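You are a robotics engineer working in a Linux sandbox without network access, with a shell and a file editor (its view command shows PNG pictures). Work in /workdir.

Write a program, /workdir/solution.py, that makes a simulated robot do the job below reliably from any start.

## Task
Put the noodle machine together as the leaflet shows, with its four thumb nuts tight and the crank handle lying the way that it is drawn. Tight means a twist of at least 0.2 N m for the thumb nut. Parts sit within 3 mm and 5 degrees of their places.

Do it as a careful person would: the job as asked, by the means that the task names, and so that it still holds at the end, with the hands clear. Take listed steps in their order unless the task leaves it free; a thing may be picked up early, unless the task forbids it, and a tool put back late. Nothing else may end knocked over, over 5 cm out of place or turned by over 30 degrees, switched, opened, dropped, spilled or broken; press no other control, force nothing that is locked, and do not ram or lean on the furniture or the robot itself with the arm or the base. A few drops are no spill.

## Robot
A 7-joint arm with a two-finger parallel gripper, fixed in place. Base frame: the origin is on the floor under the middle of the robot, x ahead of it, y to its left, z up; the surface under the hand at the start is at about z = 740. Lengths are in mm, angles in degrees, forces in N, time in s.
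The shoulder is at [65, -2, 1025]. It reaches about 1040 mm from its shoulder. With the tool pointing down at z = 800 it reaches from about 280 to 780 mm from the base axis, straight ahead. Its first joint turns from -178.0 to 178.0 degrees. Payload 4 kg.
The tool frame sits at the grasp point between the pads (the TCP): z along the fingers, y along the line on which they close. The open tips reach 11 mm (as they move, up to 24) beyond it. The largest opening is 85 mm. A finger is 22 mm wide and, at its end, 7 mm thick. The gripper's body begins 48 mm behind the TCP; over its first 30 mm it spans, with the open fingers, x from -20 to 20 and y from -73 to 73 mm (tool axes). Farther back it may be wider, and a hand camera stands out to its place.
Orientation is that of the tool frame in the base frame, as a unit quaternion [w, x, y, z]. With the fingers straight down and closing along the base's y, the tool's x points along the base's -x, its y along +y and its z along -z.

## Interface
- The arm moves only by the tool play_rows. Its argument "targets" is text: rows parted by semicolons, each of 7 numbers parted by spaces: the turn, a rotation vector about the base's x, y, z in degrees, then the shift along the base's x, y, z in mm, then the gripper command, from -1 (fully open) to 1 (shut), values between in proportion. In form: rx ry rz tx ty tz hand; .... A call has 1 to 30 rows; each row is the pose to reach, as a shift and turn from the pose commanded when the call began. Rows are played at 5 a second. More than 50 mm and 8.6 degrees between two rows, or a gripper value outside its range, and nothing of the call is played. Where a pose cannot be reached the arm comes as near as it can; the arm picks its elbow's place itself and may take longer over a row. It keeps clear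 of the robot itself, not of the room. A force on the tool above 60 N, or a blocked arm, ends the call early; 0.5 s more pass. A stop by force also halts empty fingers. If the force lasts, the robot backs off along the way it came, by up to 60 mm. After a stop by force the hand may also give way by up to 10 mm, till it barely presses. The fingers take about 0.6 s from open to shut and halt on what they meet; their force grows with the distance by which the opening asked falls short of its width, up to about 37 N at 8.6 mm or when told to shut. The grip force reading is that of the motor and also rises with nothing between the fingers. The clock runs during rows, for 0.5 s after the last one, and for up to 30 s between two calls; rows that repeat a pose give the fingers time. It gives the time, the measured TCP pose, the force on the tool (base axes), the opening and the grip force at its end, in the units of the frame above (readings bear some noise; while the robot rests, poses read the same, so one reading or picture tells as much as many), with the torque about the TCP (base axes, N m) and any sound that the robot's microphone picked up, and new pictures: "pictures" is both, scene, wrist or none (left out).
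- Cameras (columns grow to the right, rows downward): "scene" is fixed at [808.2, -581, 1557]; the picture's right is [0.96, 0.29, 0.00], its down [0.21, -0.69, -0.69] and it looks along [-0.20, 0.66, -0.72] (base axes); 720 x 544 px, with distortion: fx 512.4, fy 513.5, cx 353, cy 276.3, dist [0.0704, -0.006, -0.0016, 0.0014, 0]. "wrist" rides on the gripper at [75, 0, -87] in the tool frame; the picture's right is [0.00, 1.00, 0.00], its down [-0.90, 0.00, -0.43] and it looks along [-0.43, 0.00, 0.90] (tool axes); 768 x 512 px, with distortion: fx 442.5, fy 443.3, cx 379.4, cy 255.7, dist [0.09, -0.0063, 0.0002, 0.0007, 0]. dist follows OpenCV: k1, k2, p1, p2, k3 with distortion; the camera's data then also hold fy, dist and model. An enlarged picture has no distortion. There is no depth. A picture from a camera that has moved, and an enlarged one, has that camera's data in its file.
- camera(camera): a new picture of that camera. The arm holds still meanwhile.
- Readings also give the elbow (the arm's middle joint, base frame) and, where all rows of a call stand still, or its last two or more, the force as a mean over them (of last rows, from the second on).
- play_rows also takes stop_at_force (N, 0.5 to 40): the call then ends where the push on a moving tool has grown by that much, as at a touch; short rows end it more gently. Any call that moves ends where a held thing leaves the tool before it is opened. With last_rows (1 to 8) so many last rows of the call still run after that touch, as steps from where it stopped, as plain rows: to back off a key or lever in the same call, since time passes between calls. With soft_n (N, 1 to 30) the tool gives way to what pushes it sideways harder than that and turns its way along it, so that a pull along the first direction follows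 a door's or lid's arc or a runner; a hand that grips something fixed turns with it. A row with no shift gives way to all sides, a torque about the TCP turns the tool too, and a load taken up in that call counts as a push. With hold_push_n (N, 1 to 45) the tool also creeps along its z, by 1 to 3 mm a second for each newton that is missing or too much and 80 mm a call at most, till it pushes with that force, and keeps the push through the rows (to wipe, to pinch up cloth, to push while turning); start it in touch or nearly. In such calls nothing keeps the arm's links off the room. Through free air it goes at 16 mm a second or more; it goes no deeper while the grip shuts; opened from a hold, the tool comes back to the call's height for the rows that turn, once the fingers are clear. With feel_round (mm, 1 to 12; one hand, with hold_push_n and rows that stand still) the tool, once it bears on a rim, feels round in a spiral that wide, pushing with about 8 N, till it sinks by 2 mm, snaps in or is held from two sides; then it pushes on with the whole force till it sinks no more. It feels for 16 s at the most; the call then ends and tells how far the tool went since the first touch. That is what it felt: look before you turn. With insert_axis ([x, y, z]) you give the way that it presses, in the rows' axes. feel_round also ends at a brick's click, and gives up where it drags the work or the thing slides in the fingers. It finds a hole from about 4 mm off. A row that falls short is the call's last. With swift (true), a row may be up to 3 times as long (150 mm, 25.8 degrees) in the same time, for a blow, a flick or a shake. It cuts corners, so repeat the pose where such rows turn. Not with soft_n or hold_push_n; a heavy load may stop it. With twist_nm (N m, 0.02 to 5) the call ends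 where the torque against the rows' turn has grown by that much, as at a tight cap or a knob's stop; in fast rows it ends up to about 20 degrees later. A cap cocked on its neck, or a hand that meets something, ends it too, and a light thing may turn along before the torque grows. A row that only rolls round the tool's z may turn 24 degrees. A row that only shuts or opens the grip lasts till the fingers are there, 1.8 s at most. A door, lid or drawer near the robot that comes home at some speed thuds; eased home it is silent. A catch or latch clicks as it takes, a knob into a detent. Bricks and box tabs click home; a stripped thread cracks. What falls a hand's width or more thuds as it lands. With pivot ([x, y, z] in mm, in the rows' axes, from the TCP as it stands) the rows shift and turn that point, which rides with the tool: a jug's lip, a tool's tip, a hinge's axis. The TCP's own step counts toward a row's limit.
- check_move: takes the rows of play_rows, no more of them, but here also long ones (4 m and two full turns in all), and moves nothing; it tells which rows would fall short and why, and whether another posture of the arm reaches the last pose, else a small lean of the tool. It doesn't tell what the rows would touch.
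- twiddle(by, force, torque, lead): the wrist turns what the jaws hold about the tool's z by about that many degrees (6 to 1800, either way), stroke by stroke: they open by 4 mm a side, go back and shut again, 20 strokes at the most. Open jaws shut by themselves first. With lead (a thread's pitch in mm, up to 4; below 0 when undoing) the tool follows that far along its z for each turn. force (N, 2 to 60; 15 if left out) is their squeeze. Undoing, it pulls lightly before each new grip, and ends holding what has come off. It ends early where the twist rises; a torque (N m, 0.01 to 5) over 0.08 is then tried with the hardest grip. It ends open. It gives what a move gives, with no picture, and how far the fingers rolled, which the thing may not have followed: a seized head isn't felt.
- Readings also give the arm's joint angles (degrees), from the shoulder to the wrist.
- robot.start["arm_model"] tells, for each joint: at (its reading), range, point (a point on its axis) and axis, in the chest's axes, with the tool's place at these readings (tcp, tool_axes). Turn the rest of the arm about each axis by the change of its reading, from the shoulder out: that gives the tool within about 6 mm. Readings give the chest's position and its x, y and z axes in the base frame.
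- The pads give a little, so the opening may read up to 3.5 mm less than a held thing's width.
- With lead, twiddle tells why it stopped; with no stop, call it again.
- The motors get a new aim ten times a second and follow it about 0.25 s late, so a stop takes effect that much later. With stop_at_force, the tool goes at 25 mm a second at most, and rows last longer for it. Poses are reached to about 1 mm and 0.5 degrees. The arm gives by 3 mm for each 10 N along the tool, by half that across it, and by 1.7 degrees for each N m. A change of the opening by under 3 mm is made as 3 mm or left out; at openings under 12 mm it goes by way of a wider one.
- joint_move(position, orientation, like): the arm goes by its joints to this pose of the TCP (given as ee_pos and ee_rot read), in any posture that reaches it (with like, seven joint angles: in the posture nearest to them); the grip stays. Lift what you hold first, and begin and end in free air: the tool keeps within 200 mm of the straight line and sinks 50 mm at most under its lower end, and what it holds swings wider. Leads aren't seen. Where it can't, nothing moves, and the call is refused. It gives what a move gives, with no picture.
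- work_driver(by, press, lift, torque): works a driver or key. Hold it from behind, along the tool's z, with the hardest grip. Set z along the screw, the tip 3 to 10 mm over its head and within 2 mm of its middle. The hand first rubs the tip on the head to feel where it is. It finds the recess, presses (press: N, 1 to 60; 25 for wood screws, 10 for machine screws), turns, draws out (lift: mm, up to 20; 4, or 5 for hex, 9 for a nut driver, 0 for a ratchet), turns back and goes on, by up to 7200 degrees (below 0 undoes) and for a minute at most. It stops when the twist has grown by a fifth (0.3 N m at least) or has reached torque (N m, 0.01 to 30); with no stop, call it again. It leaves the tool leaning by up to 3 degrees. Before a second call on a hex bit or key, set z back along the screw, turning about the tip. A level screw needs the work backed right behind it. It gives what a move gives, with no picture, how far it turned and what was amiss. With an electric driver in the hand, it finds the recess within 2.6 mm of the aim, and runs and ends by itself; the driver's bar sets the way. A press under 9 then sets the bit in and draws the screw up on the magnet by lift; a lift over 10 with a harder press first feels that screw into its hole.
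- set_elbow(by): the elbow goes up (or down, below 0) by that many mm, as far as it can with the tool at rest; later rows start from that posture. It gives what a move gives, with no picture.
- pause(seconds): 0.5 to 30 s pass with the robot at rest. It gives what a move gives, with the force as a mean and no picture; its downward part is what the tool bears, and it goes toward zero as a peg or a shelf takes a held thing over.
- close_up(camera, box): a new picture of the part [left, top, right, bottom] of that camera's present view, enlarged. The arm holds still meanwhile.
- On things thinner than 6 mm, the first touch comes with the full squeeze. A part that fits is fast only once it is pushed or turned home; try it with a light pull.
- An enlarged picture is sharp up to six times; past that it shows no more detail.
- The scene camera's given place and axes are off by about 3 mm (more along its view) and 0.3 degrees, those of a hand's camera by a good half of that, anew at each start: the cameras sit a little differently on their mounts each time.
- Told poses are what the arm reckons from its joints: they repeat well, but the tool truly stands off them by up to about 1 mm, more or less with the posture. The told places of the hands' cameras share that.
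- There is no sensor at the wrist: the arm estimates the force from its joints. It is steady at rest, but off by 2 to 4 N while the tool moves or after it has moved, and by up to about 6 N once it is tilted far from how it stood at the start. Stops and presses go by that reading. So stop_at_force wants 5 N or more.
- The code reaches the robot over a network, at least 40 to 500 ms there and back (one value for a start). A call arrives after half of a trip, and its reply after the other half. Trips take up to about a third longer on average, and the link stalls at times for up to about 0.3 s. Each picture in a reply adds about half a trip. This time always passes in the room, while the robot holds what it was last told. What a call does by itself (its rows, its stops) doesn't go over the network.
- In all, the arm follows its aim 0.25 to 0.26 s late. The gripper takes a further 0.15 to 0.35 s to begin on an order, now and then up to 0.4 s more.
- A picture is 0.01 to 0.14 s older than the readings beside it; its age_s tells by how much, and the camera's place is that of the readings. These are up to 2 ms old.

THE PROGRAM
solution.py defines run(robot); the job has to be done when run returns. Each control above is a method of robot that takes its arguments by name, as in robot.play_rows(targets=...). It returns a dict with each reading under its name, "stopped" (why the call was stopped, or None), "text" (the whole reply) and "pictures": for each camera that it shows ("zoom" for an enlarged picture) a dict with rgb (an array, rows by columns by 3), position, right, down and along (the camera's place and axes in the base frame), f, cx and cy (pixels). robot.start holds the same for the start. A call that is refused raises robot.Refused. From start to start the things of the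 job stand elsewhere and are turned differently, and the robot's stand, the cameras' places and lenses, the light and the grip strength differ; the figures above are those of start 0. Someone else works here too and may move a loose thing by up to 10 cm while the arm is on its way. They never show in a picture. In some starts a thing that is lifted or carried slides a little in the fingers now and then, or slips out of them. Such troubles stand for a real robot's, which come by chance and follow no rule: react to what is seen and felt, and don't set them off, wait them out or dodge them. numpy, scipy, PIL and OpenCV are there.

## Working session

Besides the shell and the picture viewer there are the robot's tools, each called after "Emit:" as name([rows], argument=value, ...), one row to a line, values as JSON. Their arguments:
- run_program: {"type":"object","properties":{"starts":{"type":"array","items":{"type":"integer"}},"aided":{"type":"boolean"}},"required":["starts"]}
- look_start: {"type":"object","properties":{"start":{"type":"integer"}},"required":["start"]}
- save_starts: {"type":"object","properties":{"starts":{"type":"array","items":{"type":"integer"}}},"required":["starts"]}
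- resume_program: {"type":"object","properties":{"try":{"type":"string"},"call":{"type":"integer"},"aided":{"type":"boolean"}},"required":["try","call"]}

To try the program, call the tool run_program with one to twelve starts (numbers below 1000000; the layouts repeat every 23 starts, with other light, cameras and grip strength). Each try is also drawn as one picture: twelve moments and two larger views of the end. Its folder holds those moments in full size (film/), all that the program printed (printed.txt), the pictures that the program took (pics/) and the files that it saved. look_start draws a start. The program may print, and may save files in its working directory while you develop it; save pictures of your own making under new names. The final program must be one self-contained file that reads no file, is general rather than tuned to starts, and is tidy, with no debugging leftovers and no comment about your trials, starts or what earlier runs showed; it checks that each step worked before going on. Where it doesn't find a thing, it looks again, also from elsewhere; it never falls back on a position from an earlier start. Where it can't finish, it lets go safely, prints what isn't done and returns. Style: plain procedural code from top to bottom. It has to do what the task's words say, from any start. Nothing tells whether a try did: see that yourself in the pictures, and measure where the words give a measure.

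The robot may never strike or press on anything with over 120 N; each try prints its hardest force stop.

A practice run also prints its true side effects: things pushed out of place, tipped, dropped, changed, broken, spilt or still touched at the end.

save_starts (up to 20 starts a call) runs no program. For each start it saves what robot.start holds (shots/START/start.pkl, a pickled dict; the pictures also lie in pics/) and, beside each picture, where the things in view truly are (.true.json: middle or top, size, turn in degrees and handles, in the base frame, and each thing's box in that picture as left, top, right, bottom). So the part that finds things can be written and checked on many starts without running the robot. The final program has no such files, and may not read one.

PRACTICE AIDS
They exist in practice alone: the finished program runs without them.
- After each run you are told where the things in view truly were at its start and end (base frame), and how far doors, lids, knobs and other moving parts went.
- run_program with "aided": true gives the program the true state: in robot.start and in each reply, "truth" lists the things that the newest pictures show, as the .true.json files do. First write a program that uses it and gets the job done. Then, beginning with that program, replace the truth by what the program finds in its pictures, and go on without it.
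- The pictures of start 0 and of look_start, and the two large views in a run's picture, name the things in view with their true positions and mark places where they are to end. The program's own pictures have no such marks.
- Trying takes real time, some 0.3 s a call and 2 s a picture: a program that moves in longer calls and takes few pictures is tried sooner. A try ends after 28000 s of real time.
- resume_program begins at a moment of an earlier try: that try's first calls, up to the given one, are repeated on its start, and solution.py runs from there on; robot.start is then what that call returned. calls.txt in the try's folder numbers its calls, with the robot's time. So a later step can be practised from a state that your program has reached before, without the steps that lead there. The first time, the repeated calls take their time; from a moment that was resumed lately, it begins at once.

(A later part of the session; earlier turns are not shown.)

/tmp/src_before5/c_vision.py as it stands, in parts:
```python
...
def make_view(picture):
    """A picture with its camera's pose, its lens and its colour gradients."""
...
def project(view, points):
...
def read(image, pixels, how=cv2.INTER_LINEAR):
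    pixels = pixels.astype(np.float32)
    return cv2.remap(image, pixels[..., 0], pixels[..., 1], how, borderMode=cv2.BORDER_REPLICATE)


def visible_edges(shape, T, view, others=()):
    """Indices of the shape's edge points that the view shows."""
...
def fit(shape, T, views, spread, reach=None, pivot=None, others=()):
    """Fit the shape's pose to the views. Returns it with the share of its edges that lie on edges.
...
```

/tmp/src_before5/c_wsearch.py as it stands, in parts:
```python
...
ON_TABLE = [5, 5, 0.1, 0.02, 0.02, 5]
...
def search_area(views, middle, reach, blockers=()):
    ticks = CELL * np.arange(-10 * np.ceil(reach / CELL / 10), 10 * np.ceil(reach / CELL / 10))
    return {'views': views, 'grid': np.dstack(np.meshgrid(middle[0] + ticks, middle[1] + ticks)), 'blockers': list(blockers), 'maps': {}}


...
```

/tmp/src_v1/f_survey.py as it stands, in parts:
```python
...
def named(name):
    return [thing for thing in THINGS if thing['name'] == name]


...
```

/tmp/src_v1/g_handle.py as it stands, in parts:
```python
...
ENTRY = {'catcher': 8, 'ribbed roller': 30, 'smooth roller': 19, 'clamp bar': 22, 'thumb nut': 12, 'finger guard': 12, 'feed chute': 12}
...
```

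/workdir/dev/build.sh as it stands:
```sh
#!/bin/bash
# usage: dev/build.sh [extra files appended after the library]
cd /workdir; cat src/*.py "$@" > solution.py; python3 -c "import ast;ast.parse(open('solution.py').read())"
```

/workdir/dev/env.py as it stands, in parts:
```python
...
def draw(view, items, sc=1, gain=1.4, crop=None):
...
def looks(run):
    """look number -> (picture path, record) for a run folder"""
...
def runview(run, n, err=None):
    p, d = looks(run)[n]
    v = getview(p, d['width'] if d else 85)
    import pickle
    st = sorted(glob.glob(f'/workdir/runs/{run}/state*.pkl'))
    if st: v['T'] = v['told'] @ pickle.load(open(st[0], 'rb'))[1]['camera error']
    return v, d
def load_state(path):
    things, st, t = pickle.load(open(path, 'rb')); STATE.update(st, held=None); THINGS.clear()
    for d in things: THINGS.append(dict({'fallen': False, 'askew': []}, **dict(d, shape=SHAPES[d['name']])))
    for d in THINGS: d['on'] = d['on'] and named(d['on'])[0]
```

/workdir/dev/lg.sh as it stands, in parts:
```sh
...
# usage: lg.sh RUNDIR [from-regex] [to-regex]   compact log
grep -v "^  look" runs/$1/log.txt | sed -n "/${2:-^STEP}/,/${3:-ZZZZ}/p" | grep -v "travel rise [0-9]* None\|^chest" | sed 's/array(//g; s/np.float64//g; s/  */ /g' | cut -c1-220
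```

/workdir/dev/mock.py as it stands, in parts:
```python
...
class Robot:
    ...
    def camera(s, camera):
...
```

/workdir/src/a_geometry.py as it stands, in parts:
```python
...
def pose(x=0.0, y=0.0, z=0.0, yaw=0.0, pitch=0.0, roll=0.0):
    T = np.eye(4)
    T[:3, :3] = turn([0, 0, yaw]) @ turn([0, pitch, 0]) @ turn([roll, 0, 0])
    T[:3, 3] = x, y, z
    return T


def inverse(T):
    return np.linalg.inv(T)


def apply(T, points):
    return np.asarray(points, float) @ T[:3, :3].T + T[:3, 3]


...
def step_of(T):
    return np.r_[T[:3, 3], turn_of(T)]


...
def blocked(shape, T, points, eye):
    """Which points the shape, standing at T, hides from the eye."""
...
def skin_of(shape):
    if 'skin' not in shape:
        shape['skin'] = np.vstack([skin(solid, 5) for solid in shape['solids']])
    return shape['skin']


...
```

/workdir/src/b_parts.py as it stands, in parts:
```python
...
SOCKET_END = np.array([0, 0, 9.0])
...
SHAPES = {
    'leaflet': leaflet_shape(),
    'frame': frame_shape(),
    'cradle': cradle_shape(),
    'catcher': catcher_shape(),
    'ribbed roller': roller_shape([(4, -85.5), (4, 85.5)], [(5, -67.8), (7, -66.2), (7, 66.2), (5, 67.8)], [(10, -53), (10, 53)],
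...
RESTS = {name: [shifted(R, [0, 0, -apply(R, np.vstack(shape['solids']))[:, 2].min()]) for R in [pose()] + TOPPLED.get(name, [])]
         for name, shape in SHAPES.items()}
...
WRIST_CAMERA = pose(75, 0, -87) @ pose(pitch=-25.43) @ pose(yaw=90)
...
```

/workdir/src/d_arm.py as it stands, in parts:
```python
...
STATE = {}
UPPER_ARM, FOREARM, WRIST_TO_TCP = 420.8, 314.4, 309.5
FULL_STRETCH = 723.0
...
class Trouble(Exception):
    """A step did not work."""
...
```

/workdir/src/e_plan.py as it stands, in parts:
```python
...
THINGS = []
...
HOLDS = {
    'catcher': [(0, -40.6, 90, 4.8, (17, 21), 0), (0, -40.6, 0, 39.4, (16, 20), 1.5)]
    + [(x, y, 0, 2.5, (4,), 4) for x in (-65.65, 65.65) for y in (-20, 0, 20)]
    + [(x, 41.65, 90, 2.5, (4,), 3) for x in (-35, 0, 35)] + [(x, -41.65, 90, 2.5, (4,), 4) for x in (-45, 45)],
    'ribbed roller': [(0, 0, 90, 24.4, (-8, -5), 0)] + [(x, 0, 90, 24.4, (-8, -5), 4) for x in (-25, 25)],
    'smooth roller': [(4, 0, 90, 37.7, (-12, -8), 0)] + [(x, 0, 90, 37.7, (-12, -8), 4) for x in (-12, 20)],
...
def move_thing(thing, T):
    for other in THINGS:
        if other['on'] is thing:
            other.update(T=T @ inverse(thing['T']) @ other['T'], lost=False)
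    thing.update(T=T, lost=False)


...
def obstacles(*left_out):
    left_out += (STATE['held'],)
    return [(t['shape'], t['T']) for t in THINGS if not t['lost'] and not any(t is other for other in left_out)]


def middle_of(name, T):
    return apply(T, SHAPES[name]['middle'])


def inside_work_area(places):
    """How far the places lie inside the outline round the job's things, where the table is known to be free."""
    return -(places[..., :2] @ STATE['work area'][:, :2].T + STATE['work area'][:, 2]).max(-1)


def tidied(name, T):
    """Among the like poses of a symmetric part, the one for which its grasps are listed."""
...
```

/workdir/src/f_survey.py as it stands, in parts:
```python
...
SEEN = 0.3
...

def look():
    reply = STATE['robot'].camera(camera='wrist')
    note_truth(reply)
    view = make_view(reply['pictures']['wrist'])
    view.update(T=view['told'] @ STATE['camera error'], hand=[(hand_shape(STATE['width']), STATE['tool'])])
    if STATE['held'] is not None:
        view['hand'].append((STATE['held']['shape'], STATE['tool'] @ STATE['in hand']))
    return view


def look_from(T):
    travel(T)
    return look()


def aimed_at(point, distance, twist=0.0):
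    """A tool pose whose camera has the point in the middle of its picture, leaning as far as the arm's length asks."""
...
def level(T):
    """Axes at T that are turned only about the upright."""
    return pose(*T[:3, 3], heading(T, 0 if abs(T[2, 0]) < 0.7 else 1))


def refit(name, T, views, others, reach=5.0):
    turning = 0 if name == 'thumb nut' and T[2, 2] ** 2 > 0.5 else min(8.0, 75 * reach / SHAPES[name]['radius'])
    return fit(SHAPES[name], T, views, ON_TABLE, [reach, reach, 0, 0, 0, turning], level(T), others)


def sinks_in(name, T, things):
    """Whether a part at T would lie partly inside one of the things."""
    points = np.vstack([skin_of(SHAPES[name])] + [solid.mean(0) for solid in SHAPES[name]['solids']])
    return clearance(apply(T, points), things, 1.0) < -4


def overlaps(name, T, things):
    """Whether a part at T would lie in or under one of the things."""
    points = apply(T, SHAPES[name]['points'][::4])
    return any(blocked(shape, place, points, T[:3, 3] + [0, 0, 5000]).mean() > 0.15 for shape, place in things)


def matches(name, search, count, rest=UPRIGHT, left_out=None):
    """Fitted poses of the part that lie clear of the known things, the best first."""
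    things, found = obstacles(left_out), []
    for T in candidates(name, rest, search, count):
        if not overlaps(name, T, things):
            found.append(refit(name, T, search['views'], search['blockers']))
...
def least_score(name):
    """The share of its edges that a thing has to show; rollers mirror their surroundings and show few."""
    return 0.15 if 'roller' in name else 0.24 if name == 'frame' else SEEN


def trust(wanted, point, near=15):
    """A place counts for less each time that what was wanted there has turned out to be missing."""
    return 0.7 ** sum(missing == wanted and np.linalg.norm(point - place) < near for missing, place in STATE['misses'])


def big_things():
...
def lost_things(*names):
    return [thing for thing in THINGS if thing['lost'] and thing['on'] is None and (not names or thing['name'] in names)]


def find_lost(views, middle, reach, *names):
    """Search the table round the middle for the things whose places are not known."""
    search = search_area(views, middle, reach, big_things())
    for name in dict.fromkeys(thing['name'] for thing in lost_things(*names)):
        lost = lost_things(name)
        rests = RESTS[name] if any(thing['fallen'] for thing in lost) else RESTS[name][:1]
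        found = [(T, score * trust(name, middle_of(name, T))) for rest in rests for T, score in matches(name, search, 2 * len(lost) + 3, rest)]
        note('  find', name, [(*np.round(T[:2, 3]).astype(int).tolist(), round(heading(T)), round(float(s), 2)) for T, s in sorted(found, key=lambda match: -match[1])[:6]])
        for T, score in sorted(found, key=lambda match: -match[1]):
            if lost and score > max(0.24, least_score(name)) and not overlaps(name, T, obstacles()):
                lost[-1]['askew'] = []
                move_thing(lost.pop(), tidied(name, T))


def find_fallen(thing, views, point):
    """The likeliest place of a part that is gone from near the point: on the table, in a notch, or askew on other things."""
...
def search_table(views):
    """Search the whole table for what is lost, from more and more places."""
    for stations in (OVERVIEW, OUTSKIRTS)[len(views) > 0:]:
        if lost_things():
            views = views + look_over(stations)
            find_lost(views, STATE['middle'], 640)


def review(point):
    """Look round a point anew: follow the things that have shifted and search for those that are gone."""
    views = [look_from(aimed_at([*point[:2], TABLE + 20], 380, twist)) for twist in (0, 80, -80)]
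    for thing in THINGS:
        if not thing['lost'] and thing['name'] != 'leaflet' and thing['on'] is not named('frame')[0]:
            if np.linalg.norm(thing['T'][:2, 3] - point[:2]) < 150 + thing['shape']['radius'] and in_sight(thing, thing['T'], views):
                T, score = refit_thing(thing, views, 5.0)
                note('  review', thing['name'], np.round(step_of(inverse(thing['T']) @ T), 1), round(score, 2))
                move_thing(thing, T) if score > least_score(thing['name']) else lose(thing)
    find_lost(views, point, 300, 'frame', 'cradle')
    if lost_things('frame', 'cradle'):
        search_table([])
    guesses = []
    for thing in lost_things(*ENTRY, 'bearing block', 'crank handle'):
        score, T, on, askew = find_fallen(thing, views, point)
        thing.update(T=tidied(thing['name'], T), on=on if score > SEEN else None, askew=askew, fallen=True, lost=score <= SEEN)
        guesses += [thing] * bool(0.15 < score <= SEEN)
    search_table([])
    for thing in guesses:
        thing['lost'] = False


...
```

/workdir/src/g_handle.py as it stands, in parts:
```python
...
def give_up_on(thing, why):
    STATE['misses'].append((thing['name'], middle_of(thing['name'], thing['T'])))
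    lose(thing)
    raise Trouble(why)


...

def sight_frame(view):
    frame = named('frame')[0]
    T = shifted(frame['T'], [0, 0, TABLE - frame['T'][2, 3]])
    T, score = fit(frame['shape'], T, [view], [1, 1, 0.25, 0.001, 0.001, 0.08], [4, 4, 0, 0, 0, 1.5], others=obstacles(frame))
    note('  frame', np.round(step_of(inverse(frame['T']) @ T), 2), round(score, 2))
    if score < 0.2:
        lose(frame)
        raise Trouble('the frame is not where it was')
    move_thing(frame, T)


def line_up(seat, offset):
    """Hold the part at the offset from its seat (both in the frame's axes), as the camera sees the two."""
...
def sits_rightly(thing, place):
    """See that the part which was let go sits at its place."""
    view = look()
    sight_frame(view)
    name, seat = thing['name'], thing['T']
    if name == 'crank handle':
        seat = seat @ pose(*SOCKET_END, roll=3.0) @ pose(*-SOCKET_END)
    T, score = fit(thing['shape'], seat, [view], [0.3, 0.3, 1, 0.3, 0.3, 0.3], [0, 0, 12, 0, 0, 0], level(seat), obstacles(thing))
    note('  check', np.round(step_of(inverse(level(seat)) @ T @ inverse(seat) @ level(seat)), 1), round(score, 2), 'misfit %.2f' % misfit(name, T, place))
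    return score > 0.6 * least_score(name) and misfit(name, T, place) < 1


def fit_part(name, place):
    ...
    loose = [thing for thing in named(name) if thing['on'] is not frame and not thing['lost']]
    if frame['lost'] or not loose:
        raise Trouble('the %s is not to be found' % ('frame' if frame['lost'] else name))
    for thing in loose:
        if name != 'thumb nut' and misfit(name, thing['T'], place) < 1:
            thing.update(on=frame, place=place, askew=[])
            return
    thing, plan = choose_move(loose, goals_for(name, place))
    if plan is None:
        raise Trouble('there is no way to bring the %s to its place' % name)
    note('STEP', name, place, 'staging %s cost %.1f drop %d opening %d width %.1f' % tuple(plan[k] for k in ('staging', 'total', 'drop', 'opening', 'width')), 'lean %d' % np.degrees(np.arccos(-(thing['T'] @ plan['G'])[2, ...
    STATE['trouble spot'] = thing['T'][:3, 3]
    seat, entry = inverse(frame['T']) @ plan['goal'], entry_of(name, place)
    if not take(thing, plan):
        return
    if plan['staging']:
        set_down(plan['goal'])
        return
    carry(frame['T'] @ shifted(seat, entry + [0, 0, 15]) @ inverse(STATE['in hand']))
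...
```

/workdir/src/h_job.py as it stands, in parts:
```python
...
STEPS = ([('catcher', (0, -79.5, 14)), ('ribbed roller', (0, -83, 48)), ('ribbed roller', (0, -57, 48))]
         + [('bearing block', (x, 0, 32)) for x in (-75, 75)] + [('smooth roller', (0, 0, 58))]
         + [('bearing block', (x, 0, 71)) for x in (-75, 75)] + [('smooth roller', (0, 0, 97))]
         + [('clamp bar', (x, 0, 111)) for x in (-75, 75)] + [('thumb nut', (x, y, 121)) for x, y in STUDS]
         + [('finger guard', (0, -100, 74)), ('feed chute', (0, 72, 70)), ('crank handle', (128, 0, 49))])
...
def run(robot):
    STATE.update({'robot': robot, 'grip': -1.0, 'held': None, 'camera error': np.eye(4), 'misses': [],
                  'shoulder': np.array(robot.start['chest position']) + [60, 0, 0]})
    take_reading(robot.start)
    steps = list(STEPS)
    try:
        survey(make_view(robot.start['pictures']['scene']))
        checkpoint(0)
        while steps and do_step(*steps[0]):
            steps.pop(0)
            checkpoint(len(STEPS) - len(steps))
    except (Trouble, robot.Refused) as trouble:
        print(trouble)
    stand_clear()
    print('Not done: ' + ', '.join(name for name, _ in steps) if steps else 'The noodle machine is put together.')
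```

```bash
cd /workdir && export OMP_NUM_THREADS=1 OPENBLAS_NUM_THREADS=1; grep -n -A14 "SLIPPED" runs/016_start3/log.txt | sed 's/array(//g; s/np.float64//g; s/  */ /g' | cut -c1-170 | grep -v travel | head -70; cat runs/017_start*/drops.jsonl | cut -c1-200 | grep -i nut
```

```text
332: SLIPPED 0.0 24.9 [371. 217. 944.] st position: [-0.0, -0.1, 1024.7]
333-chest axes: [[1.0, 0.0, 0.0], [0.0, 1.0, 0.0], [0.0, 0.0, 1.0]]
334-heard: thud
335-stopped in row 5: the held thing left the tool; the commanded pose is now the measured one
336-TROUBLE the thumb nut slipped out of the fingers t=1339
338- look 63 t=1344.7
339- review crank handle [ 0.3 0.2 -0. 0. -0. -0.4] 0.39
340- find thumb nut [(464, 138, 0, 0.61), (229, 201, 0, 0.15)]
341-STEP thumb nut (75, -24.5, 121) staging False cost 0.0 lean 0 drop 0 opening 45 width 25.3 [464. 138. 740.] t=1345
343- look 64 t=1351.2
344- rival [-0. -4.2 -0. -0. 0. 0.5] 0.4
345- sight thumb nut [-0. -4.2 -0. -0. 0. 0.3] 0.41
346- down False [ 0.2 -0.4 -0.2 -0.2 -0.2 0.2]
--
465: SLIPPED 0.0 7.9 [480. 207. 807.] 0]
466-chest position: [0.1, -0.1, 1024.7]
467-chest axes: [[1.0, 0.0, -0.0001], [0.0, 1.0, 0.0], [0.0001, 0.0, 1.0]]
468-stopped in row 7: the held thing left the tool; the commanded pose is now the measured one
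469-TROUBLE the crank handle slipped out of the fingers t=1812
471- look 86 t=1817.4
472- find crank handle [(475, 166, 166, 0.33), (285, -128, -139, 0.26), (470, 149, 165, 0.22)]
473-STEP crank handle (128, 0, 49) staging False cost 1.5 lean 16 drop 0 opening 27 width 7.0 [475. 166. 740.] t=1817
475- look 87 t=1827.3
476- rival [-2. 0.8 -0.1 0. 0. -0.5] 0.52
477- sight crank handle [-2. 0.8 -0.1 0. 0. -0.5] 0.52
478- down False [ 0.6 -0.4 -0.9 -0. -0.1 -0.1]
479- closed 7.9 27.7 [ 0.4 0.4 -0.8 0.1 -0.1 -0.1] [2.2, 1.4, 0.6]
{"name": "thumb nut", "first": 30, "point": [455.14037983269776, 429.59168776486734, 909.4617633435937], "home": [[0.9999781041300259, -0.0066174962539205275, 1.961806678792185e-06, 319.7223495810845]
{"name": "thumb nut", "first": 34, "point": [364.40022437589596, 465.74136624153397, 854.4616514730507], "home": [[0.9999917112652705, -0.004071535040764091, -1.7797003804907419e-06, 363.5326322454194
{"name": "thumb nut", "first": 38, "point": [395.30753900102474, 403.36196660951856, 795.1619317401943], "home": [[0.9999450011107757, -0.010487837752824062, -3.5834633547987376e-06, 353.2087743850982
{"name": "thumb nut", "first": 42, "point": [501.18885109541776, 342.56182093799663, 909.4617635129065], "home": [[0.9999006271690546, 0.014097367226010082, -4.92203457878177e-06, 508.42858168626265],
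{"name": "thumb nut", "first": 36, "point": [527.6434831227202, 346.91756132921006, 910.1614828960186], "home": [[0.9999926545956106, -0.0038328518044425685, -1.3671145798837345e-06, 511.2635843150844
{"name": "thumb nut", "first": 40, "point": [557.5466094141303, 76.58660803168917, 795.0614828397576], "home": [[0.9999654103690283, 0.00831733519796582, -8.399281039621931e-07, 523.5717457875777], [-
{"name": "thumb nut", "first": 44, "point": [541.1234763819903, 257.2985795808326, 909.8619316942683], "home": [[0.9999431817689776, -0.010659888623885566, -2.874005898563456e-06, 426.5975300433586], 
{"name": "thumb nut", "first": 48, "point": [531.6960498666905, 255.2700472596425, 910.5614829102973], "home": [[0.9999302240339489, 0.011813000519400154, -9.063408781104779e-06, 760.8449648781059], [
{"name": "thumb nut", "first": 36, "point": [559.8788473056724, 81.19147596695434, 909.4613148795883], "home": [[0.9999636530152554, 0.008525998066034027, -2.31602269292924e-06, 530.5935011634614], [-
{"name": "thumb nut", "first": 40, "point": [498.9489900820962, 264.6273289461408, 909.7612588381912], "home": [[0.9998711189287434, 0.016054455177736234, -1.062499937483336e-06, 344.12748611192745], 
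{"name": "thumb nut", "first": 44, "point": [458.2730518735161, 255.49970987072786, 795.8619310490014], "home": [[0.9999990491001614, -0.0013790568780807889, -9.48562832436267e-07, 404.82227530789794]
{"name": "thumb nut", "first": 48, "point": [374.94408929023416, 278.66533437485407, 909.2612588145032], "home": [[0.9999472812961543, -0.01026813641742626, -1.7153675243325397e-06, 325.5880649562571]
{"name": "thumb nut", "first": 30, "point": [461.42074404119256, 230.1770805671937, 794.0626619119065], "home": [[0.9999954744797761, -0.003008484555336423, -6.375539316416608e-06, 410.1187637545039],
{"name": "thumb nut", "first": 34, "point": [496.40022437589596, 179.179316879233, 891.4613149092067], "home": [[0.9999980937409192, -0.0019525516082005675, -7.532911177967158e-06, 496.37159568189867]
{"name": "thumb nut", "first": 38, "point": [381.3793149751176, 254.99955125898094, 835.3613149065135], "home": [[0.999970966221047, 0.007620149470024909, -6.082789370984613e-06, 381.6186407667955], [
{"name": "thumb nut", "first": 37, "point": [485.437239096325, 99.3830183212411, 794.5622115338583], "home": [[0.9999810833053718, 0.006150852410301988, -6.785425211567271e-06, 448.9363273847184], [-0
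{"name": "thumb nut", "first": 41, "point": [507.61114890458225, 241.43817906200337, 909.3617635129065], "home": [[0.999981675574474, 0.006053801228082298, -2.4408843550074923e-06, 391.0436015495043],
{"name": "thumb nut", "first": 46, "point": [453.2, 182.3, 794.7612027212587], "home": [[0.9999824630020228, 0.005922303586453313, -2.938966583600386e-06, 405.7528277275386], [-0.005922303575120587, 0
```

```bash
cd /workdir && export OMP_NUM_THREADS=1 OPENBLAS_NUM_THREADS=1; cat > /tmp/t.py <<'EOF'
exec(open('/workdir/dev/env.py').read())
def note(*a): pass
ims=[]
for run,n,xy in (('016_start3',64,(464,136)),('016_start3',63,(464,136)),('018_start9',85,(406,110)),('018_start9',81,(432,99)),('018_start9',82,(432,99))):
    v,d=runview(run,n); THINGS.clear(); STATE['held']=None
    search=search_area([v],xy,40)
    row=[]
    for rest in (RESTS['thumb nut'][0],RESTS['thumb nut'][2]):
        m=[x for x in matches('thumb nut',search,4,rest) if np.linalg.norm(x[0][:2,3]-xy)<10]
        T,s=m[0]; print(run,n,np.round(middle_of('thumb nut',T),1),round(T[2,2]),round(s,2))
        im=draw(v,[(SHAPES['thumb nut'],T)],sc=4,crop=12); row.append(cv2.resize(im,(300,300)))
    ims.append(np.vstack(row))
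cv2.imwrite('/tmp/a.png',np.hstack(ims)[...,::-1])
EOF
python3 /tmp/t.py
```

```text
016_start3 64 [463.5 134.2 747.4] 1 0.41
016_start3 64 [463.6 135.5 747.4] -1 0.49
016_start3 63 [463.5 138.4 747.4] 1 0.61
016_start3 63 [463.4 136.8 747.5] -1 0.55
018_start9 85 [406.  109.8 747.4] 1 0.45
018_start9 85 [404.4 109.7 747.5] -1 0.21
018_start9 81 [432.   99.2 747.4] 1 0.56
018_start9 81 [432.  100.8 747.5] -1 0.29
018_start9 82 [432.4  99.5 747.4] 1 0.39
018_start9 82 [431.   99.1 747.5] -1 0.23
```

View /tmp/a.png

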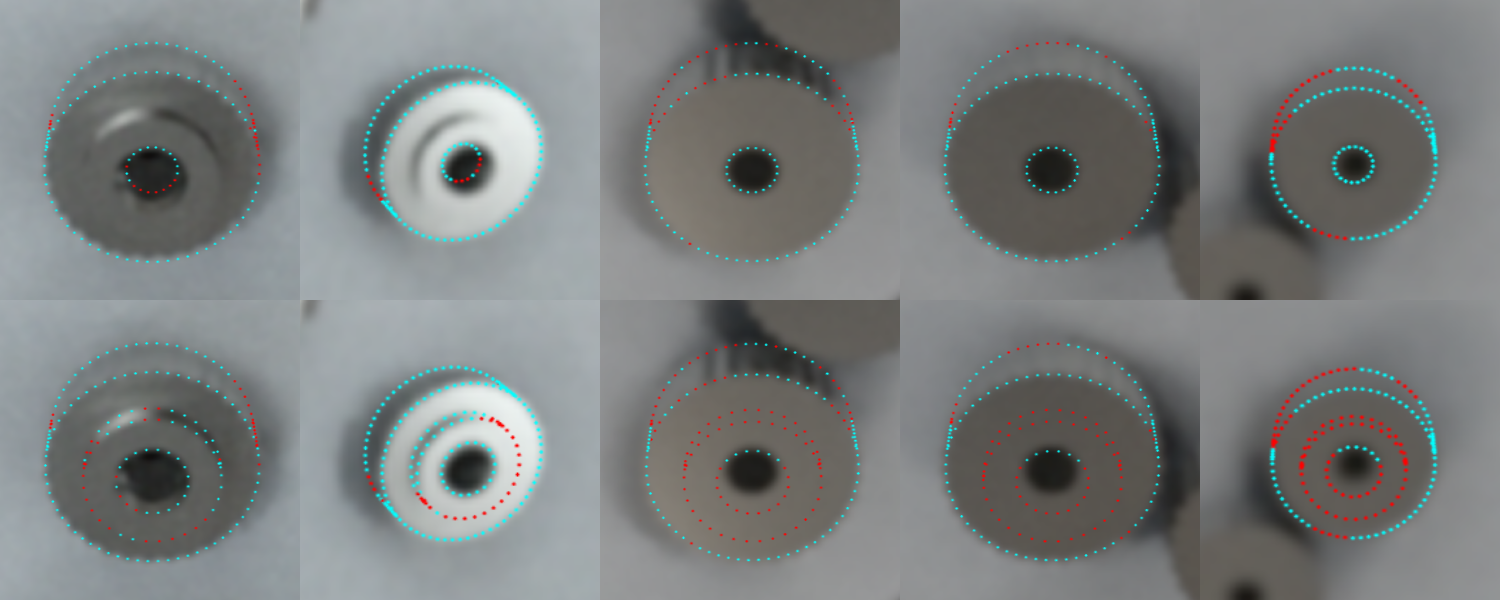

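```bash
cd /workdir && python3 - <<'EOF'
p='src/f_survey.py'; s=open(p).read()
s=s.replace('''def look():
    reply = STATE['robot'].camera(camera='wrist')''','''def look():
    reply = STATE['robot'].camera(camera='wrist')''')
s=s.replace('''def refit(name, T, views, others, reach=5.0):
    turning = 0 if name == 'thumb nut' and T[2, 2] ** 2 > 0.5 else min(8.0, 75 * reach / SHAPES[name]['radius'])
    return fit(SHAPES[name], T, views, ON_TABLE, [reach, reach, 0, 0, 0, turning], level(T), others)
''','''def refit(name, T, views, others, reach=5.0):
    """Fit a part that rests on the table. The collar of a nut that lies upside down hardly shows, which is allowed for."""
    turning = 0 if name == 'thumb nut' and T[2, 2] ** 2 > 0.5 else min(8.0, 75 * reach / SHAPES[name]['radius'])
    T, score = fit(SHAPES[name], T, views, ON_TABLE, [reach, reach, 0, 0, 0, turning], level(T), others)
    return T, score * (1.3 if name == 'thumb nut' and T[2, 2] < -0.9 else 1.0)


def look_closely(name, T):
    """Fit a doubtful find anew, in an enlarged picture from a side on which nothing hides it."""
    middle, points = middle_of(name, T), apply(T, skin_of(SHAPES[name]))
    stations = [aimed_at(middle, 380, twist) for twist in (0, 100, -100)]
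    view = look_from(min(stations, key=lambda U: sum(blocked(*other, points, (U @ WRIST_CAMERA)[:3, 3]).sum() for other in obstacles())))
    pixels, size = project(view, points), np.array(view['rgb'].shape[1::-1])
    half = np.maximum(np.ptp(pixels, axis=0) / 2 + 20, size / 8)
    corners = np.clip(project(view, middle) + [-half, half], 0, size)
    if np.ptp(corners, axis=0).min() < 50:
        return T, 0.0
    close = make_view(STATE['robot'].close_up(camera='wrist', box=corners.astype(int).ravel().tolist())['pictures']['zoom'])
    close.update(T=view['T'] @ inverse(view['told']) @ close['told'], hand=view['hand'])
    note('  closely', name, np.round(middle), np.round(T[2, 2], 1), 'wide %.2f' % refit(name, T, [view], obstacles(), 7.0)[1], 'zoom %.2f' % refit(name, T, [close], obstacles(), 7.0)[1], close['rgb'].shape, close['lens'])
    return refit(name, T, [close], obstacles(), 7.0)
''')
s=s.replace('''def trust(wanted, point, near=15):
    """A place counts for less each time that what was wanted there has turned out to be missing."""
    return 0.7 ** sum(missing == wanted and np.linalg.norm(point - place) < near for missing, place in STATE['misses'])
''','''def trust(wanted, point, near=15):
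    """A place counts for less if it lies far from the job, and each time that what was wanted there has been missing."""
    misses = sum(missing == wanted and np.linalg.norm(point - place) < near for missing, place in STATE['misses'])
    return 0.7 ** (misses + (inside_work_area(point) < -130)) * (np.linalg.norm(point - STATE['shoulder']) < FULL_STRETCH + WRIST_TO_TCP + 50)
''')
s=s.replace('''        rests = RESTS[name] if any(thing['fallen'] for thing in lost) else RESTS[name][:1]
''','''        fallen = any(thing['fallen'] for thing in lost)
        rests = RESTS[name] if fallen else RESTS[name][:1]
''')
s=s.replace('''            if lost and score > max(0.24, least_score(name)) and not overlaps(name, T, obstacles()):
                lost[-1]['askew'] = []
                move_thing(lost.pop(), tidied(name, T))
''','''            if lost and score > 0.24 and not overlaps(name, T, obstacles()):
                if fallen or name == 'thumb nut':
                    T, score = look_closely(name, T)
                if score > least_score(name):
                    lost[-1]['askew'] = []
                    move_thing(lost.pop(), tidied(name, T))
                else:
                    STATE['misses'].append((name, middle_of(name, T)))
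''')
s=s.replace('''    for thing in lost_things(*ENTRY, 'bearing block', 'crank handle'):
        score, T, on, askew = find_fallen(thing, views, point)
        thing.update(T=tidied(thing['name'], T), on=on if score > SEEN else None, askew=askew, fallen=True, lost=score <= SEEN)
        guesses += [thing] * bool(0.15 < score <= SEEN)
    search_table([])
    for thing in guesses:
        thing['lost'] = False
''','''    for thing in lost_things(*HOLDS):
        score, T, on, askew = find_fallen(thing, views, point)
        guess = {'T': tidied(thing['name'], T), 'on': on, 'askew': askew, 'lost': False}
        thing.update(guess if score > least_score(thing['name']) + 0.13 else {}, fallen=True)
        guesses += [(thing, guess)] * bool(score > 0.15)
    search_table([])
    for thing, guess in guesses:
        if thing['lost']:
            thing.update(guess)
''')
open(p,'w').write(s)

p='src/g_handle.py'; s=open(p).read()
s=s.replace('''def sight_frame(view):
    frame = named('frame')[0]
''','''def sight_frame(view):
    """Make sure that the frame stands where it did, and refine its pose if enough of its edges show, both ways."""
    frame = named('frame')[0]
''')
s=s.replace('''        raise Trouble('the frame is not where it was')
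    move_thing(frame, T)
''','''        raise Trouble('the frame is not where it was')
    tangents = frame['shape']['tangent'][visible_edges(frame['shape'], T, view, obstacles(frame))]
    if (abs(tangents[:, :2]) < 0.5).sum(0).min() > 80:
        move_thing(frame, T)
''')
s=s.replace('''        seat = seat @ pose(*SOCKET_END, roll=3.0) @ pose(*-SOCKET_END)
    T, score = fit(thing['shape'], seat, [view], [0.3, 0.3, 1, 0.3, 0.3, 0.3], [0, 0, 12, 0, 0, 0], level(seat), obstacles(thing))
''','''        T, score = fit(thing['shape'], seat, [view], [1, 0.1, 0.1, 2, 1, 0.5], [12, 0, 0, 8, 0, 0], seat @ pose(*SOCKET_END), obstacles(thing))
    else:
        T, score = fit(thing['shape'], seat, [view], [0.3, 0.3, 1, 0.3, 0.3, 0.3], [0, 0, 12, 0, 0, 0], level(seat), obstacles(thing))
''')
s=s.replace('''    if plan is None:
        raise Trouble('there is no way to bring the %s to its place' % name)
''','''    if plan is None:
        give_up_on(loose[0], 'there is no way to bring the %s to its place' % name)
''')
open(p,'w').write(s)
p='src/h_job.py'; s=open(p).read()
s=s.replace('''                  'shoulder': np.array''','''                  'work area': np.zeros((1, 3)), 'shoulder': np.array''')
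open(p,'w').write(s)
EOF
export OMP_NUM_THREADS=1 OPENBLAS_NUM_THREADS=1; cat > /tmp/t.py <<'EOF'
exec(open('/workdir/dev/env.py').read())
def note(*a): print(*a)
for s in (7,8,10):
    run='018_start%d'%s; load_state(f'/workdir/runs/{run}/state18.pkl'); n=max(looks(run)); v,d=runview(run,n)
    look=lambda: v
    t=named('crank handle')[0]; print(sits_rightly(t,STEPS[-1][1]))
    F=named('frame')[0]['T']
    for dx in (3,6,10):
        t['T']=F@pose(128-dx,0,49); 
        T,sc=fit(t['shape'], t['T'], [v], [1, 0.1, 0.1, 2, 1, 0.5], [12, 0, 0, 8, 0, 0], t['T'] @ pose(*SOCKET_END), obstacles(t)); print('   ',dx,np.round(step_of(inverse(F@pose(128,0,58))@T@pose(0,0,9)),1),round(sc,2))
def note(*a): pass
for s in (7,8,9,10):
    run='018_start%d'%s
    log=open(f'/workdir/runs/{run}/log.txt').read().split('\n'); out=[]
    for l in log:
        if l.startswith('  look'): n=int(l.split()[1])
        if l.startswith('STEP'): xy=[float(x) for x in re.search(r'\[ *([-\d.]+) +([-\d.]+) +([-\d.]+)\]',l).groups()]
        if l.startswith('  sight bearing'):
            v,d=runview(run,n); THINGS.clear(); search=search_area([v],xy,40)
            out.append([round(max([m[1] for m in matches('bearing block',search,3,rest)],default=0),2) for rest in RESTS['bearing block']])
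    print(s,np.array(out).tolist())
EOF
python3 /tmp/t.py
```

```text
  frame [ 0.01  0.06  0.01  0.   -0.   -0.05] 0.59
  check [ 0.2  0.7  0.   4.6  0.5 -0.3] 0.56 misfit 0.66
True
    3 [-1.1  0.   0.   4.3 -0.2  0.1] 0.52
    6 [ 0.4 -0.1 -0.   5.2 -0.5 -0.1] 0.58
    10 [ 0.4 -0.1 -0.   5.2 -0.5 -0.1] 0.58
  frame [ 0.02  0.12  0.    0.   -0.   -0.06] 0.54
  check [ 0.6  0.7  0.   4.8 -0.9 -0.2] 0.58 misfit 0.71
True
    3 [-0.9  0.  -0.   4.3  0.1 -0.4] 0.51
    6 [ 0.4 -0.  -0.   4.9 -0.9 -0.1] 0.58
    10 [ 0.4 -0.  -0.   4.8 -0.9 -0.1] 0.58
  frame [ 0.02  0.13 -0.01  0.   -0.   -0.06] 0.49
  check [ 0.5  0.7  0.   5.  -0.6 -0.3] 0.61 misfit 0.72
True
    3 [-0.9  0.  -0.   4.3 -0.2 -0.2] 0.52
    6 [ 0.3 -0.1 -0.   5.  -0.2 -0.3] 0.61
    10 [ 0.3 -0.1 -0.   4.9 -0.3 -0.3] 0.6
7 [[0.54, 0.19, 0.2, 0.41], [0.51, 0.15, 0.26, 0.4], [0.58, 0.16, 0.28, 0.44], [0.53, 0.15, 0.25, 0.4]]
8 [[0.49, 0.36, 0.25, 0.38], [0.48, 0.15, 0.23, 0.36], [0.54, 0.16, 0.26, 0.42], [0.59, 0.19, 0.27, 0.45]]
9 [[0.45, 0.21, 0.2, 0.35], [0.46, 0.17, 0.19, 0.36], [0.45, 0.25, 0.22, 0.37], [0.47, 0.15, 0.22, 0.35]]
10 [[0.43, 0.14, 0.21, 0.32], [0.46, 0.16, 0.21, 0.35], [0.5, 0.17, 0.25, 0.4], [0.48, 0.18, 0.18, 0.35]]
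```

```bash
cd /workdir
cat > dev/x_survey.py <<'EOF'


STEPS[:] = []
EOF
dev/build.sh dev/x_survey.py && tail -5 solution.py
```

```text
    things = [dict(t, shape=None, askew=[], on=None if t['on'] is None else t['on']['name']) for t in THINGS]
    pickle.dump((things, {k: v for k, v in STATE.items() if k not in ('robot', 'reply', 'held', 'marks')}, STATE['reply']['time']), open('state%02d.pkl' % number, 'wb'))


STEPS[:] = []
```

Emit:
run_program(starts=[9,14,21], aided=true)

```text
start 9: the program ran to its end; ended at 89 s after 32 calls; force stops 0; side effects: none; picture: runs/019_start9/film.png
truly, at the start (base frame, mm): noodle machine frame middle [570.0, 234.0, 806.0], turned -45.0 degrees; bearing block middle [538.0, 40.0, 759.0], turned -78.0 degrees; bearing block middle [563.0, -17.0, 759.0], turned -37.0 degrees; bearing block middle [380.0, 193.0, 759.0], turned 99.0 degrees; bearing block middle [629.0, -107.0, 759.0], turned -35.0 degrees; smooth roller middle [237.0, 338.0, 764.0], turned 33.0 degrees; ribbed roller middle [349.0, 412.0, 762.0], turned -148.0 degrees; clamp bar middle [892.0, 58.0, 745.0], turned -51.0 degrees; smooth roller middle [297.0, 375.0, 764.0], turned 33.0 degrees; ribbed roller middle [396.0, 442.0, 762.0], turned -148.0 degrees; clamp bar middle [739.0, -147.0, 745.0], turned -143.0 degrees; noodle catcher middle [804.0, -45.0, 758.0], turned -14.0 degrees; finger guard middle [491.0, 554.0, 752.0], turned -72.0 degrees; feed chute middle [764.0, 114.0, 752.0], turned 44.0 degrees; crank handle middle [649.0, 8.0, 749.0], turned -45.0 degrees; thumb nut middle [573.0, 454.0, 747.0], turned -94.0 degrees
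truly, at the end (base frame, mm): noodle machine frame middle [570.0, 234.0, 806.0], turned -45.0 degrees; bearing block middle [538.0, 40.0, 759.0], turned -78.0 degrees; bearing block middle [563.0, -17.0, 759.0], turned -37.0 degrees; bearing block middle [380.0, 193.0, 759.0], turned 99.0 degrees; bearing block middle [629.0, -107.0, 759.0], turned -35.0 degrees; smooth roller middle [237.0, 338.0, 764.0], turned 33.0 degrees; ribbed roller middle [349.0, 412.0, 762.0], turned -148.0 degrees; clamp bar middle [892.0, 58.0, 745.0], turned -51.0 degrees; smooth roller middle [297.0, 375.0, 764.0], turned 33.0 degrees; ribbed roller middle [396.0, 442.0, 762.0], turned -148.0 degrees; clamp bar middle [739.0, -147.0, 745.0], turned -143.0 degrees; noodle catcher middle [804.0, -45.0, 758.0], turned -14.0 degrees; finger guard middle [491.0, 554.0, 752.0], turned -72.0 degrees; feed chute middle [764.0, 114.0, 752.0], turned 44.0 degrees; crank handle middle [649.0, 8.0, 749.0], turned -45.0 degrees; thumb nut middle [573.0, 454.0, 747.0], turned -94.0 degrees
The noodle machine is put together.

start 14: the program ran to its end; ended at 74 s after 31 calls; force stops 0; side effects: none; picture: runs/019_start14/film.png
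truly, at the start (base frame, mm): noodle machine frame middle [563.0, 355.0, 806.0], turned -43.0 degrees; bearing block middle [618.0, 20.0, 759.0], turned -146.0 degrees; bearing block middle [758.0, 83.0, 759.0], turned -121.0 degrees; bearing block middle [794.0, 14.0, 759.0], turned 98.0 degrees; bearing block middle [544.0, 137.0, 759.0], turned 80.0 degrees; smooth roller middle [268.0, 383.0, 764.0], turned 50.0 degrees; ribbed roller middle [353.0, 488.0, 762.0], turned -131.0 degrees; clamp bar middle [774.0, -85.0, 745.0], turned -57.0 degrees; smooth roller middle [314.0, 436.0, 764.0], turned 50.0 degrees; ribbed roller middle [390.0, 530.0, 762.0], turned -131.0 degrees; clamp bar middle [711.0, -28.0, 745.0], turned 5.0 degrees; noodle catcher middle [957.0, 38.0, 758.0], turned -75.0 degrees; finger guard middle [586.0, 566.0, 752.0], turned 136.0 degrees; feed chute middle [801.0, 236.0, 752.0], turned -50.0 degrees; crank handle middle [663.0, 140.0, 749.0], turned -36.0 degrees; thumb nut middle [487.0, 567.0, 747.0], turned -9.0 degrees
truly, at the end (base frame, mm): noodle machine frame middle [563.0, 355.0, 806.0], turned -43.0 degrees; bearing block middle [618.0, 20.0, 759.0], turned -146.0 degrees; bearing block middle [758.0, 83.0, 759.0], turned -121.0 degrees; bearing block middle [794.0, 14.0, 759.0], turned 98.0 degrees; bearing block middle [544.0, 137.0, 759.0], turned 80.0 degrees; smooth roller middle [268.0, 383.0, 764.0], turned 50.0 degrees; ribbed roller middle [353.0, 488.0, 762.0], turned -131.0 degrees; clamp bar middle [774.0, -85.0, 745.0], turned -57.0 degrees; smooth roller middle [314.0, 436.0, 764.0], turned 50.0 degrees; ribbed roller middle [390.0, 530.0, 762.0], turned -131.0 degrees; clamp bar middle [711.0, -28.0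, 745.0], turned 5.0 degrees; noodle catcher middle [957.0, 38.0, 758.0], turned -75.0 degrees; finger guard middle [586.0, 566.0, 752.0], turned 136.0 degrees; feed chute middle [801.0, 236.0, 752.0], turned -50.0 degrees; crank handle middle [663.0, 140.0, 749.0], turned -36.0 degrees; thumb nut middle [487.0, 567.0, 747.0], turned -9.0 degrees
The noodle machine is put together.

start 21: the program ran to its end; ended at 81 s after 31 calls; force stops 0; side effects: none; picture: runs/019_start21/film.png
truly, at the start (base frame, mm): noodle machine frame middle [642.0, 272.0, 806.0], turned 46.0 degrees; bearing block middle [527.0, 155.0, 759.0], turned 133.0 degrees; bearing block middle [451.0, 135.0, 759.0], turned 137.0 degrees; bearing block middle [701.0, 76.0, 759.0], turned -57.0 degrees; bearing block middle [673.0, -38.0, 759.0], turned 63.0 degrees; smooth roller middle [320.0, 314.0, 764.0], turned 46.0 degrees; ribbed roller middle [411.0, 412.0, 762.0], turned -135.0 degrees; clamp bar middle [803.0, -140.0, 745.0], turned 15.0 degrees; smooth roller middle [369.0, 364.0, 764.0], turned 46.0 degrees; ribbed roller middle [451.0, 451.0, 762.0], turned -135.0 degrees; clamp bar middle [720.0, -95.0, 745.0], turned -172.0 degrees; noodle catcher middle [870.0, -42.0, 758.0], turned -45.0 degrees; finger guard middle [544.0, 519.0, 752.0], turned -12.0 degrees; feed chute middle [991.0, 3.0, 752.0], turned 150.0 degrees; crank handle middle [816.0, 150.0, 749.0], turned -36.0 degrees; thumb nut middle [473.0, 190.0, 747.0], turned 57.0 degrees
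truly, at the end (base frame, mm): noodle machine frame middle [642.0, 272.0, 806.0], turned 46.0 degrees; bearing block middle [527.0, 155.0, 759.0], turned 133.0 degrees; bearing block middle [451.0, 135.0, 759.0], turned 137.0 degrees; bearing block middle [701.0, 76.0, 759.0], turned -57.0 degrees; bearing block middle [673.0, -38.0, 759.0], turned 63.0 degrees; smooth roller middle [320.0, 314.0, 764.0], turned 46.0 degrees; ribbed roller middle [411.0, 412.0, 762.0], turned -135.0 degrees; clamp bar middle [803.0, -140.0, 745.0], turned 15.0 degrees; smooth roller middle [369.0, 364.0, 764.0], turned 46.0 degrees; ribbed roller middle [451.0, 451.0, 762.0], turned -135.0 degrees; clamp bar middle [720.0, -95.0, 745.0], turned -172.0 degrees; noodle catcher middle [870.0, -42.0, 758.0], turned -45.0 degrees; finger guard middle [544.0, 519.0, 752.0], turned -12.0 degrees; feed chute middle [991.0, 3.0, 752.0], turned 150.0 degrees; crank handle middle [816.0, 150.0, 749.0], turned -36.0 degrees; thumb nut middle [473.0, 190.0, 747.0], turned 57.0 degrees
The noodle machine is put together.
```

```bash
cd /workdir && for s in 9 14 21; do grep -v "  look" runs/019_start$s/log.txt | sed 's/array(//g; s/np.float64//g; s/  */ /g' | cut -c1-210; done; ls runs/019_start9/pics | grep zoom; python3 - <<'EOF'
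import cv2,glob,numpy as np
ims=[cv2.resize(cv2.imread(p),(330,220)) for p in sorted(glob.glob('/workdir/runs/019_start*/pics/*zoom*.png'))]
ims+= [ims[0]*0]*(-len(ims)%4)
cv2.imwrite('/tmp/a.png',np.vstack([np.hstack(ims[i:i+4]) for i in range(0,len(ims),4)]))
EOF
```

```text
 find frame [(564, 256, -45, 0.34), (544, 276, -44, 0.13), (583, 238, -45, 0.12), (572, 218, 136, 0.12), (550, 232, 45, 0.11)]
leaflet [831. 213. 740.] -45 [0.8 0.21 0.21 0.17 0.14 0.28 0.8 0.48 0.19 0.15 0.22 0.16]
calibration 7 [-0.5 -1.14 -0.23 -0.04 0.18 0.09 1.1 0.8 -0.02 0. 0.03 -0.05] 1.44
 find cradle [(313, 392, -58, 0.41), (322, 398, 122, 0.34), (318, 384, -58, 0.25), (333, 405, 122, 0.25), (342, 410, -58, 0.22)]
 roller smooth roller [((-0.1), 0.32), ((0.0), 0.23)]
 roller smooth roller [((-0.0), 0.29), ((-0.1), 0.21)]
 roller ribbed roller [((-0.1), 0.17), ((-0.1), 0.17)]
 roller ribbed roller [((0.1), 0.13), ((0.1), 0.13)]
 find catcher [(804, -43, -14, 0.43), (778, 118, 44, 0.15), (505, 723, 45, 0.11), (653, 724, 134, 0.11), (538, 723, -46, 0.08)]
 find finger guard [(489, 555, 108, 0.56), (499, 525, 108, 0.29), (757, 124, 44, 0.28), (655, 702, 135, 0.27), (467, 623, 108, 0.25)]
 find feed chute [(764, 116, 44, 0.54), (787, 138, 44, 0.32), (741, 94, 44, 0.27)]
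 find crank handle [(656, 48, -45, 0.38)]
 find clamp bar [(891, 60, 129, 0.57), (739, -145, 37, 0.57), (479, 775, 136, 0.21), (467, 763, 136, 0.21), (456, 751, 136, 0.19)]
 find bearing block [(538, 42, 102, 0.42), (628, -105, 145, 0.4), (563, -15, 143, 0.38), (380, 195, 99, 0.38), (893, -240, 43, 0.16), (1041, -131, 83, 0.16)]
 find thumb nut [(572, 456, -1, 0.44), (391, 276, 0, 0.41), (406, 110, 0, 0.39), (449, 79, 0, 0.38), (901, -250, 0, 0.37), (1033, -232, 0, 0.24)]
 closely thumb nut [572. 456. 747.] 1.0 wide 0.38 zoom 0.38 (512, 768, 3) (1777.6, 1777.6, 389.6, 465.7)
 closely thumb nut [391. 276. 747.] 1.0 wide 0.27 zoom 0.42 (512, 768, 3) (1777.6, 1777.6, 389.6, 457.8)
 closely thumb nut [406. 110. 747.] 1.0 wide 0.40 zoom 0.42 (512, 768, 3) (1777.6, 1777.6, 381.7, 469.8)
 closely thumb nut [449. 79. 747.] 1.0 wide 0.40 zoom 0.47 (512, 768, 3) (1777.6, 1777.6, 381.7, 469.8)
 find frame [(558, 374, -43, 0.34), (535, 396, -44, 0.17), (577, 356, -44, 0.15), (542, 351, 46, 0.15), (570, 336, 137, 0.14)]
leaflet [830. 296. 740.] -46 [0.92 0.14 0.24 0.19 0.15 0.17 0.23 0.25 0.92 0.44 0.16 0.08]
calibration 7 [ 0.46 -0.51 -0.7 -0.04 0.05 -0.22 0.13 1. 0.4 0.01 -0.06 -0.07] 1.34
 find cradle [(327, 457, -41, 0.47), (334, 465, 139, 0.39), (342, 475, 139, 0.33), (318, 447, -41, 0.3), (296, 421, 139, 0.27)]
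 roller smooth roller [((0.1), 0.39), ((0.0), 0.26)]
 roller smooth roller [((0.1), 0.39), ((0.1), 0.3)]
 roller ribbed roller [((-0.1), 0.23), ((-0.1), 0.23)]
 roller ribbed roller [((0.0), 0.25), ((0.0), 0.25)]
 find catcher [(956, 38, -75, 0.56), (793, 260, 130, 0.23), (816, 232, 130, 0.22), (500, 791, 45, 0.1), (534, 791, -45, 0.1)]
 find finger guard [(587, 567, 136, 0.57), (634, 521, 136, 0.29), (626, 801, 135, 0.27), (541, 610, 136, 0.27), (567, 799, 135, 0.16)]
 find feed chute [(802, 236, 130, 0.53), (791, 248, 130, 0.26), (822, 211, 130, 0.26), (782, 260, 130, 0.24)]
 find crank handle [(664, 180, -36, 0.46), (1000, -3, -75, 0.22)]
 find clamp bar [(775, -85, 124, 0.57), (713, -29, 6, 0.56), (1039, -128, 108, 0.25), (1066, -75, 17, 0.25)]
 find bearing block [(794, 14, 98, 0.54), (619, 19, 35, 0.51), (545, 137, 80, 0.5), (759, 83, 60, 0.48), (781, 12, 92, 0.2), (895, -173, 26, 0.18)]
 find thumb nut [(482, 152, 0, 0.53), (350, 260, 0, 0.52), (413, 248, 0, 0.52), (487, 567, 1, 0.37), (901, -183, 0, 0.34), (1033, -163, 0, 0.25)]
 closely thumb nut [482. 152. 747.] 1.0 wide 0.48 zoom 0.50 (512, 768, 3) (1777.6, 1777.6, 393.7, 469.8)
 closely thumb nut [350. 260. 747.] 1.0 wide 0.45 zoom 0.45 (512, 768, 3) (1777.6, 1777.6, 389.6, 473.7)
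 closely thumb nut [413. 248. 747.] 1.0 wide 0.45 zoom 0.47 (512, 768, 3) (1777.6, 1777.6, 389.6, 457.8)
 closely thumb nut [487. 567. 747.] 1.0 wide 0.46 zoom 0.40 (512, 768, 3) (1777.6, 1777.6, 389.6, 469.8)
 find frame [(623, 269, 46, 0.51), (605, 249, 46, 0.19), (649, 256, 136, 0.16), (660, 283, -134, 0.16), (654, 301, 46, 0.14)]
leaflet [905. 213. 740.] -45 [0.84 0.14 0.19 0.18 0.22 0.23 0.84 0.26 0.14 0.17 0.17 0.13]
calibration 8 [ 1.67 0.94 -0.29 -0.05 -0.12 0.03 -1.33 -0.24 0.14 -0.06 0.01 -0.07] 1.51
 find cradle [(382, 383, -45, 0.52), (390, 391, 135, 0.44), (399, 400, 135, 0.35), (373, 374, -45, 0.34), (349, 350, 135, 0.3)]
 roller smooth roller [((0.2), 0.47), ((0.2), 0.34)]
 roller smooth roller [((0.1), 0.39), ((-0.0), 0.29)]
 roller ribbed roller [((-0.1), 0.24), ((-0.1), 0.24)]
 roller ribbed roller [((-0.2), 0.26), ((-0.2), 0.26)]
 find catcher [(869, -42, -45, 0.56), (966, 9, -30, 0.19), (572, 720, 45, 0.1), (606, 720, -46, 0.09)]
 find finger guard [(543, 520, 167, 0.62), (559, 517, 167, 0.39), (710, 715, 135, 0.24), (293, 280, 135, 0.17)]
 find feed chute [(991, 3, 150, 0.52), (1012, -9, 149, 0.29), (964, 19, 149, 0.27), (978, 11, 149, 0.26)]
 find crank handle [(817, 190, -36, 0.48), (835, 31, 45, 0.25)]
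 find clamp bar [(720, -94, 8, 0.65), (803, -140, 16, 0.54)]
 find bearing block [(526, 155, 133, 0.57), (450, 135, 137, 0.55), (700, 76, 123, 0.55), (672, -38, 63, 0.55), (793, -113, 14, 0.22), (808, -163, 20, 0.21)]
 find thumb nut [(746, -38, 0, 0.58), (799, 48, 0, 0.55), (472, 190, 0, 0.55), (571, 103, 0, 0.55), (975, -251, 0, 0.38), (233, 577, 0, 0.17)]
 closely thumb nut [746. -38. 747.] 1.0 wide 0.55 zoom 0.44 (512, 768, 3) (1776.9, 1776.9, 385.7, 473.7)
 closely thumb nut [799. 48. 747.] 1.0 wide 0.43 zoom 0.47 (512, 768, 3) (1777.6, 1777.6, 393.7, 481.7)
 closely thumb nut [472. 190. 747.] 1.0 wide 0.50 zoom 0.48 (512, 768, 3) (1777.6, 1777.6, 393.7, 477.9)
 closely thumb nut [571. 103. 747.] 1.0 wide 0.53 zoom 0.51 (512, 768, 3) (1776.9, 1776.9, 385.7, 485.7)
029_zoom.json
029_zoom.png
032_zoom.json
032_zoom.png
036_zoom.json
036_zoom.png
039_zoom.json
039_zoom.png
```

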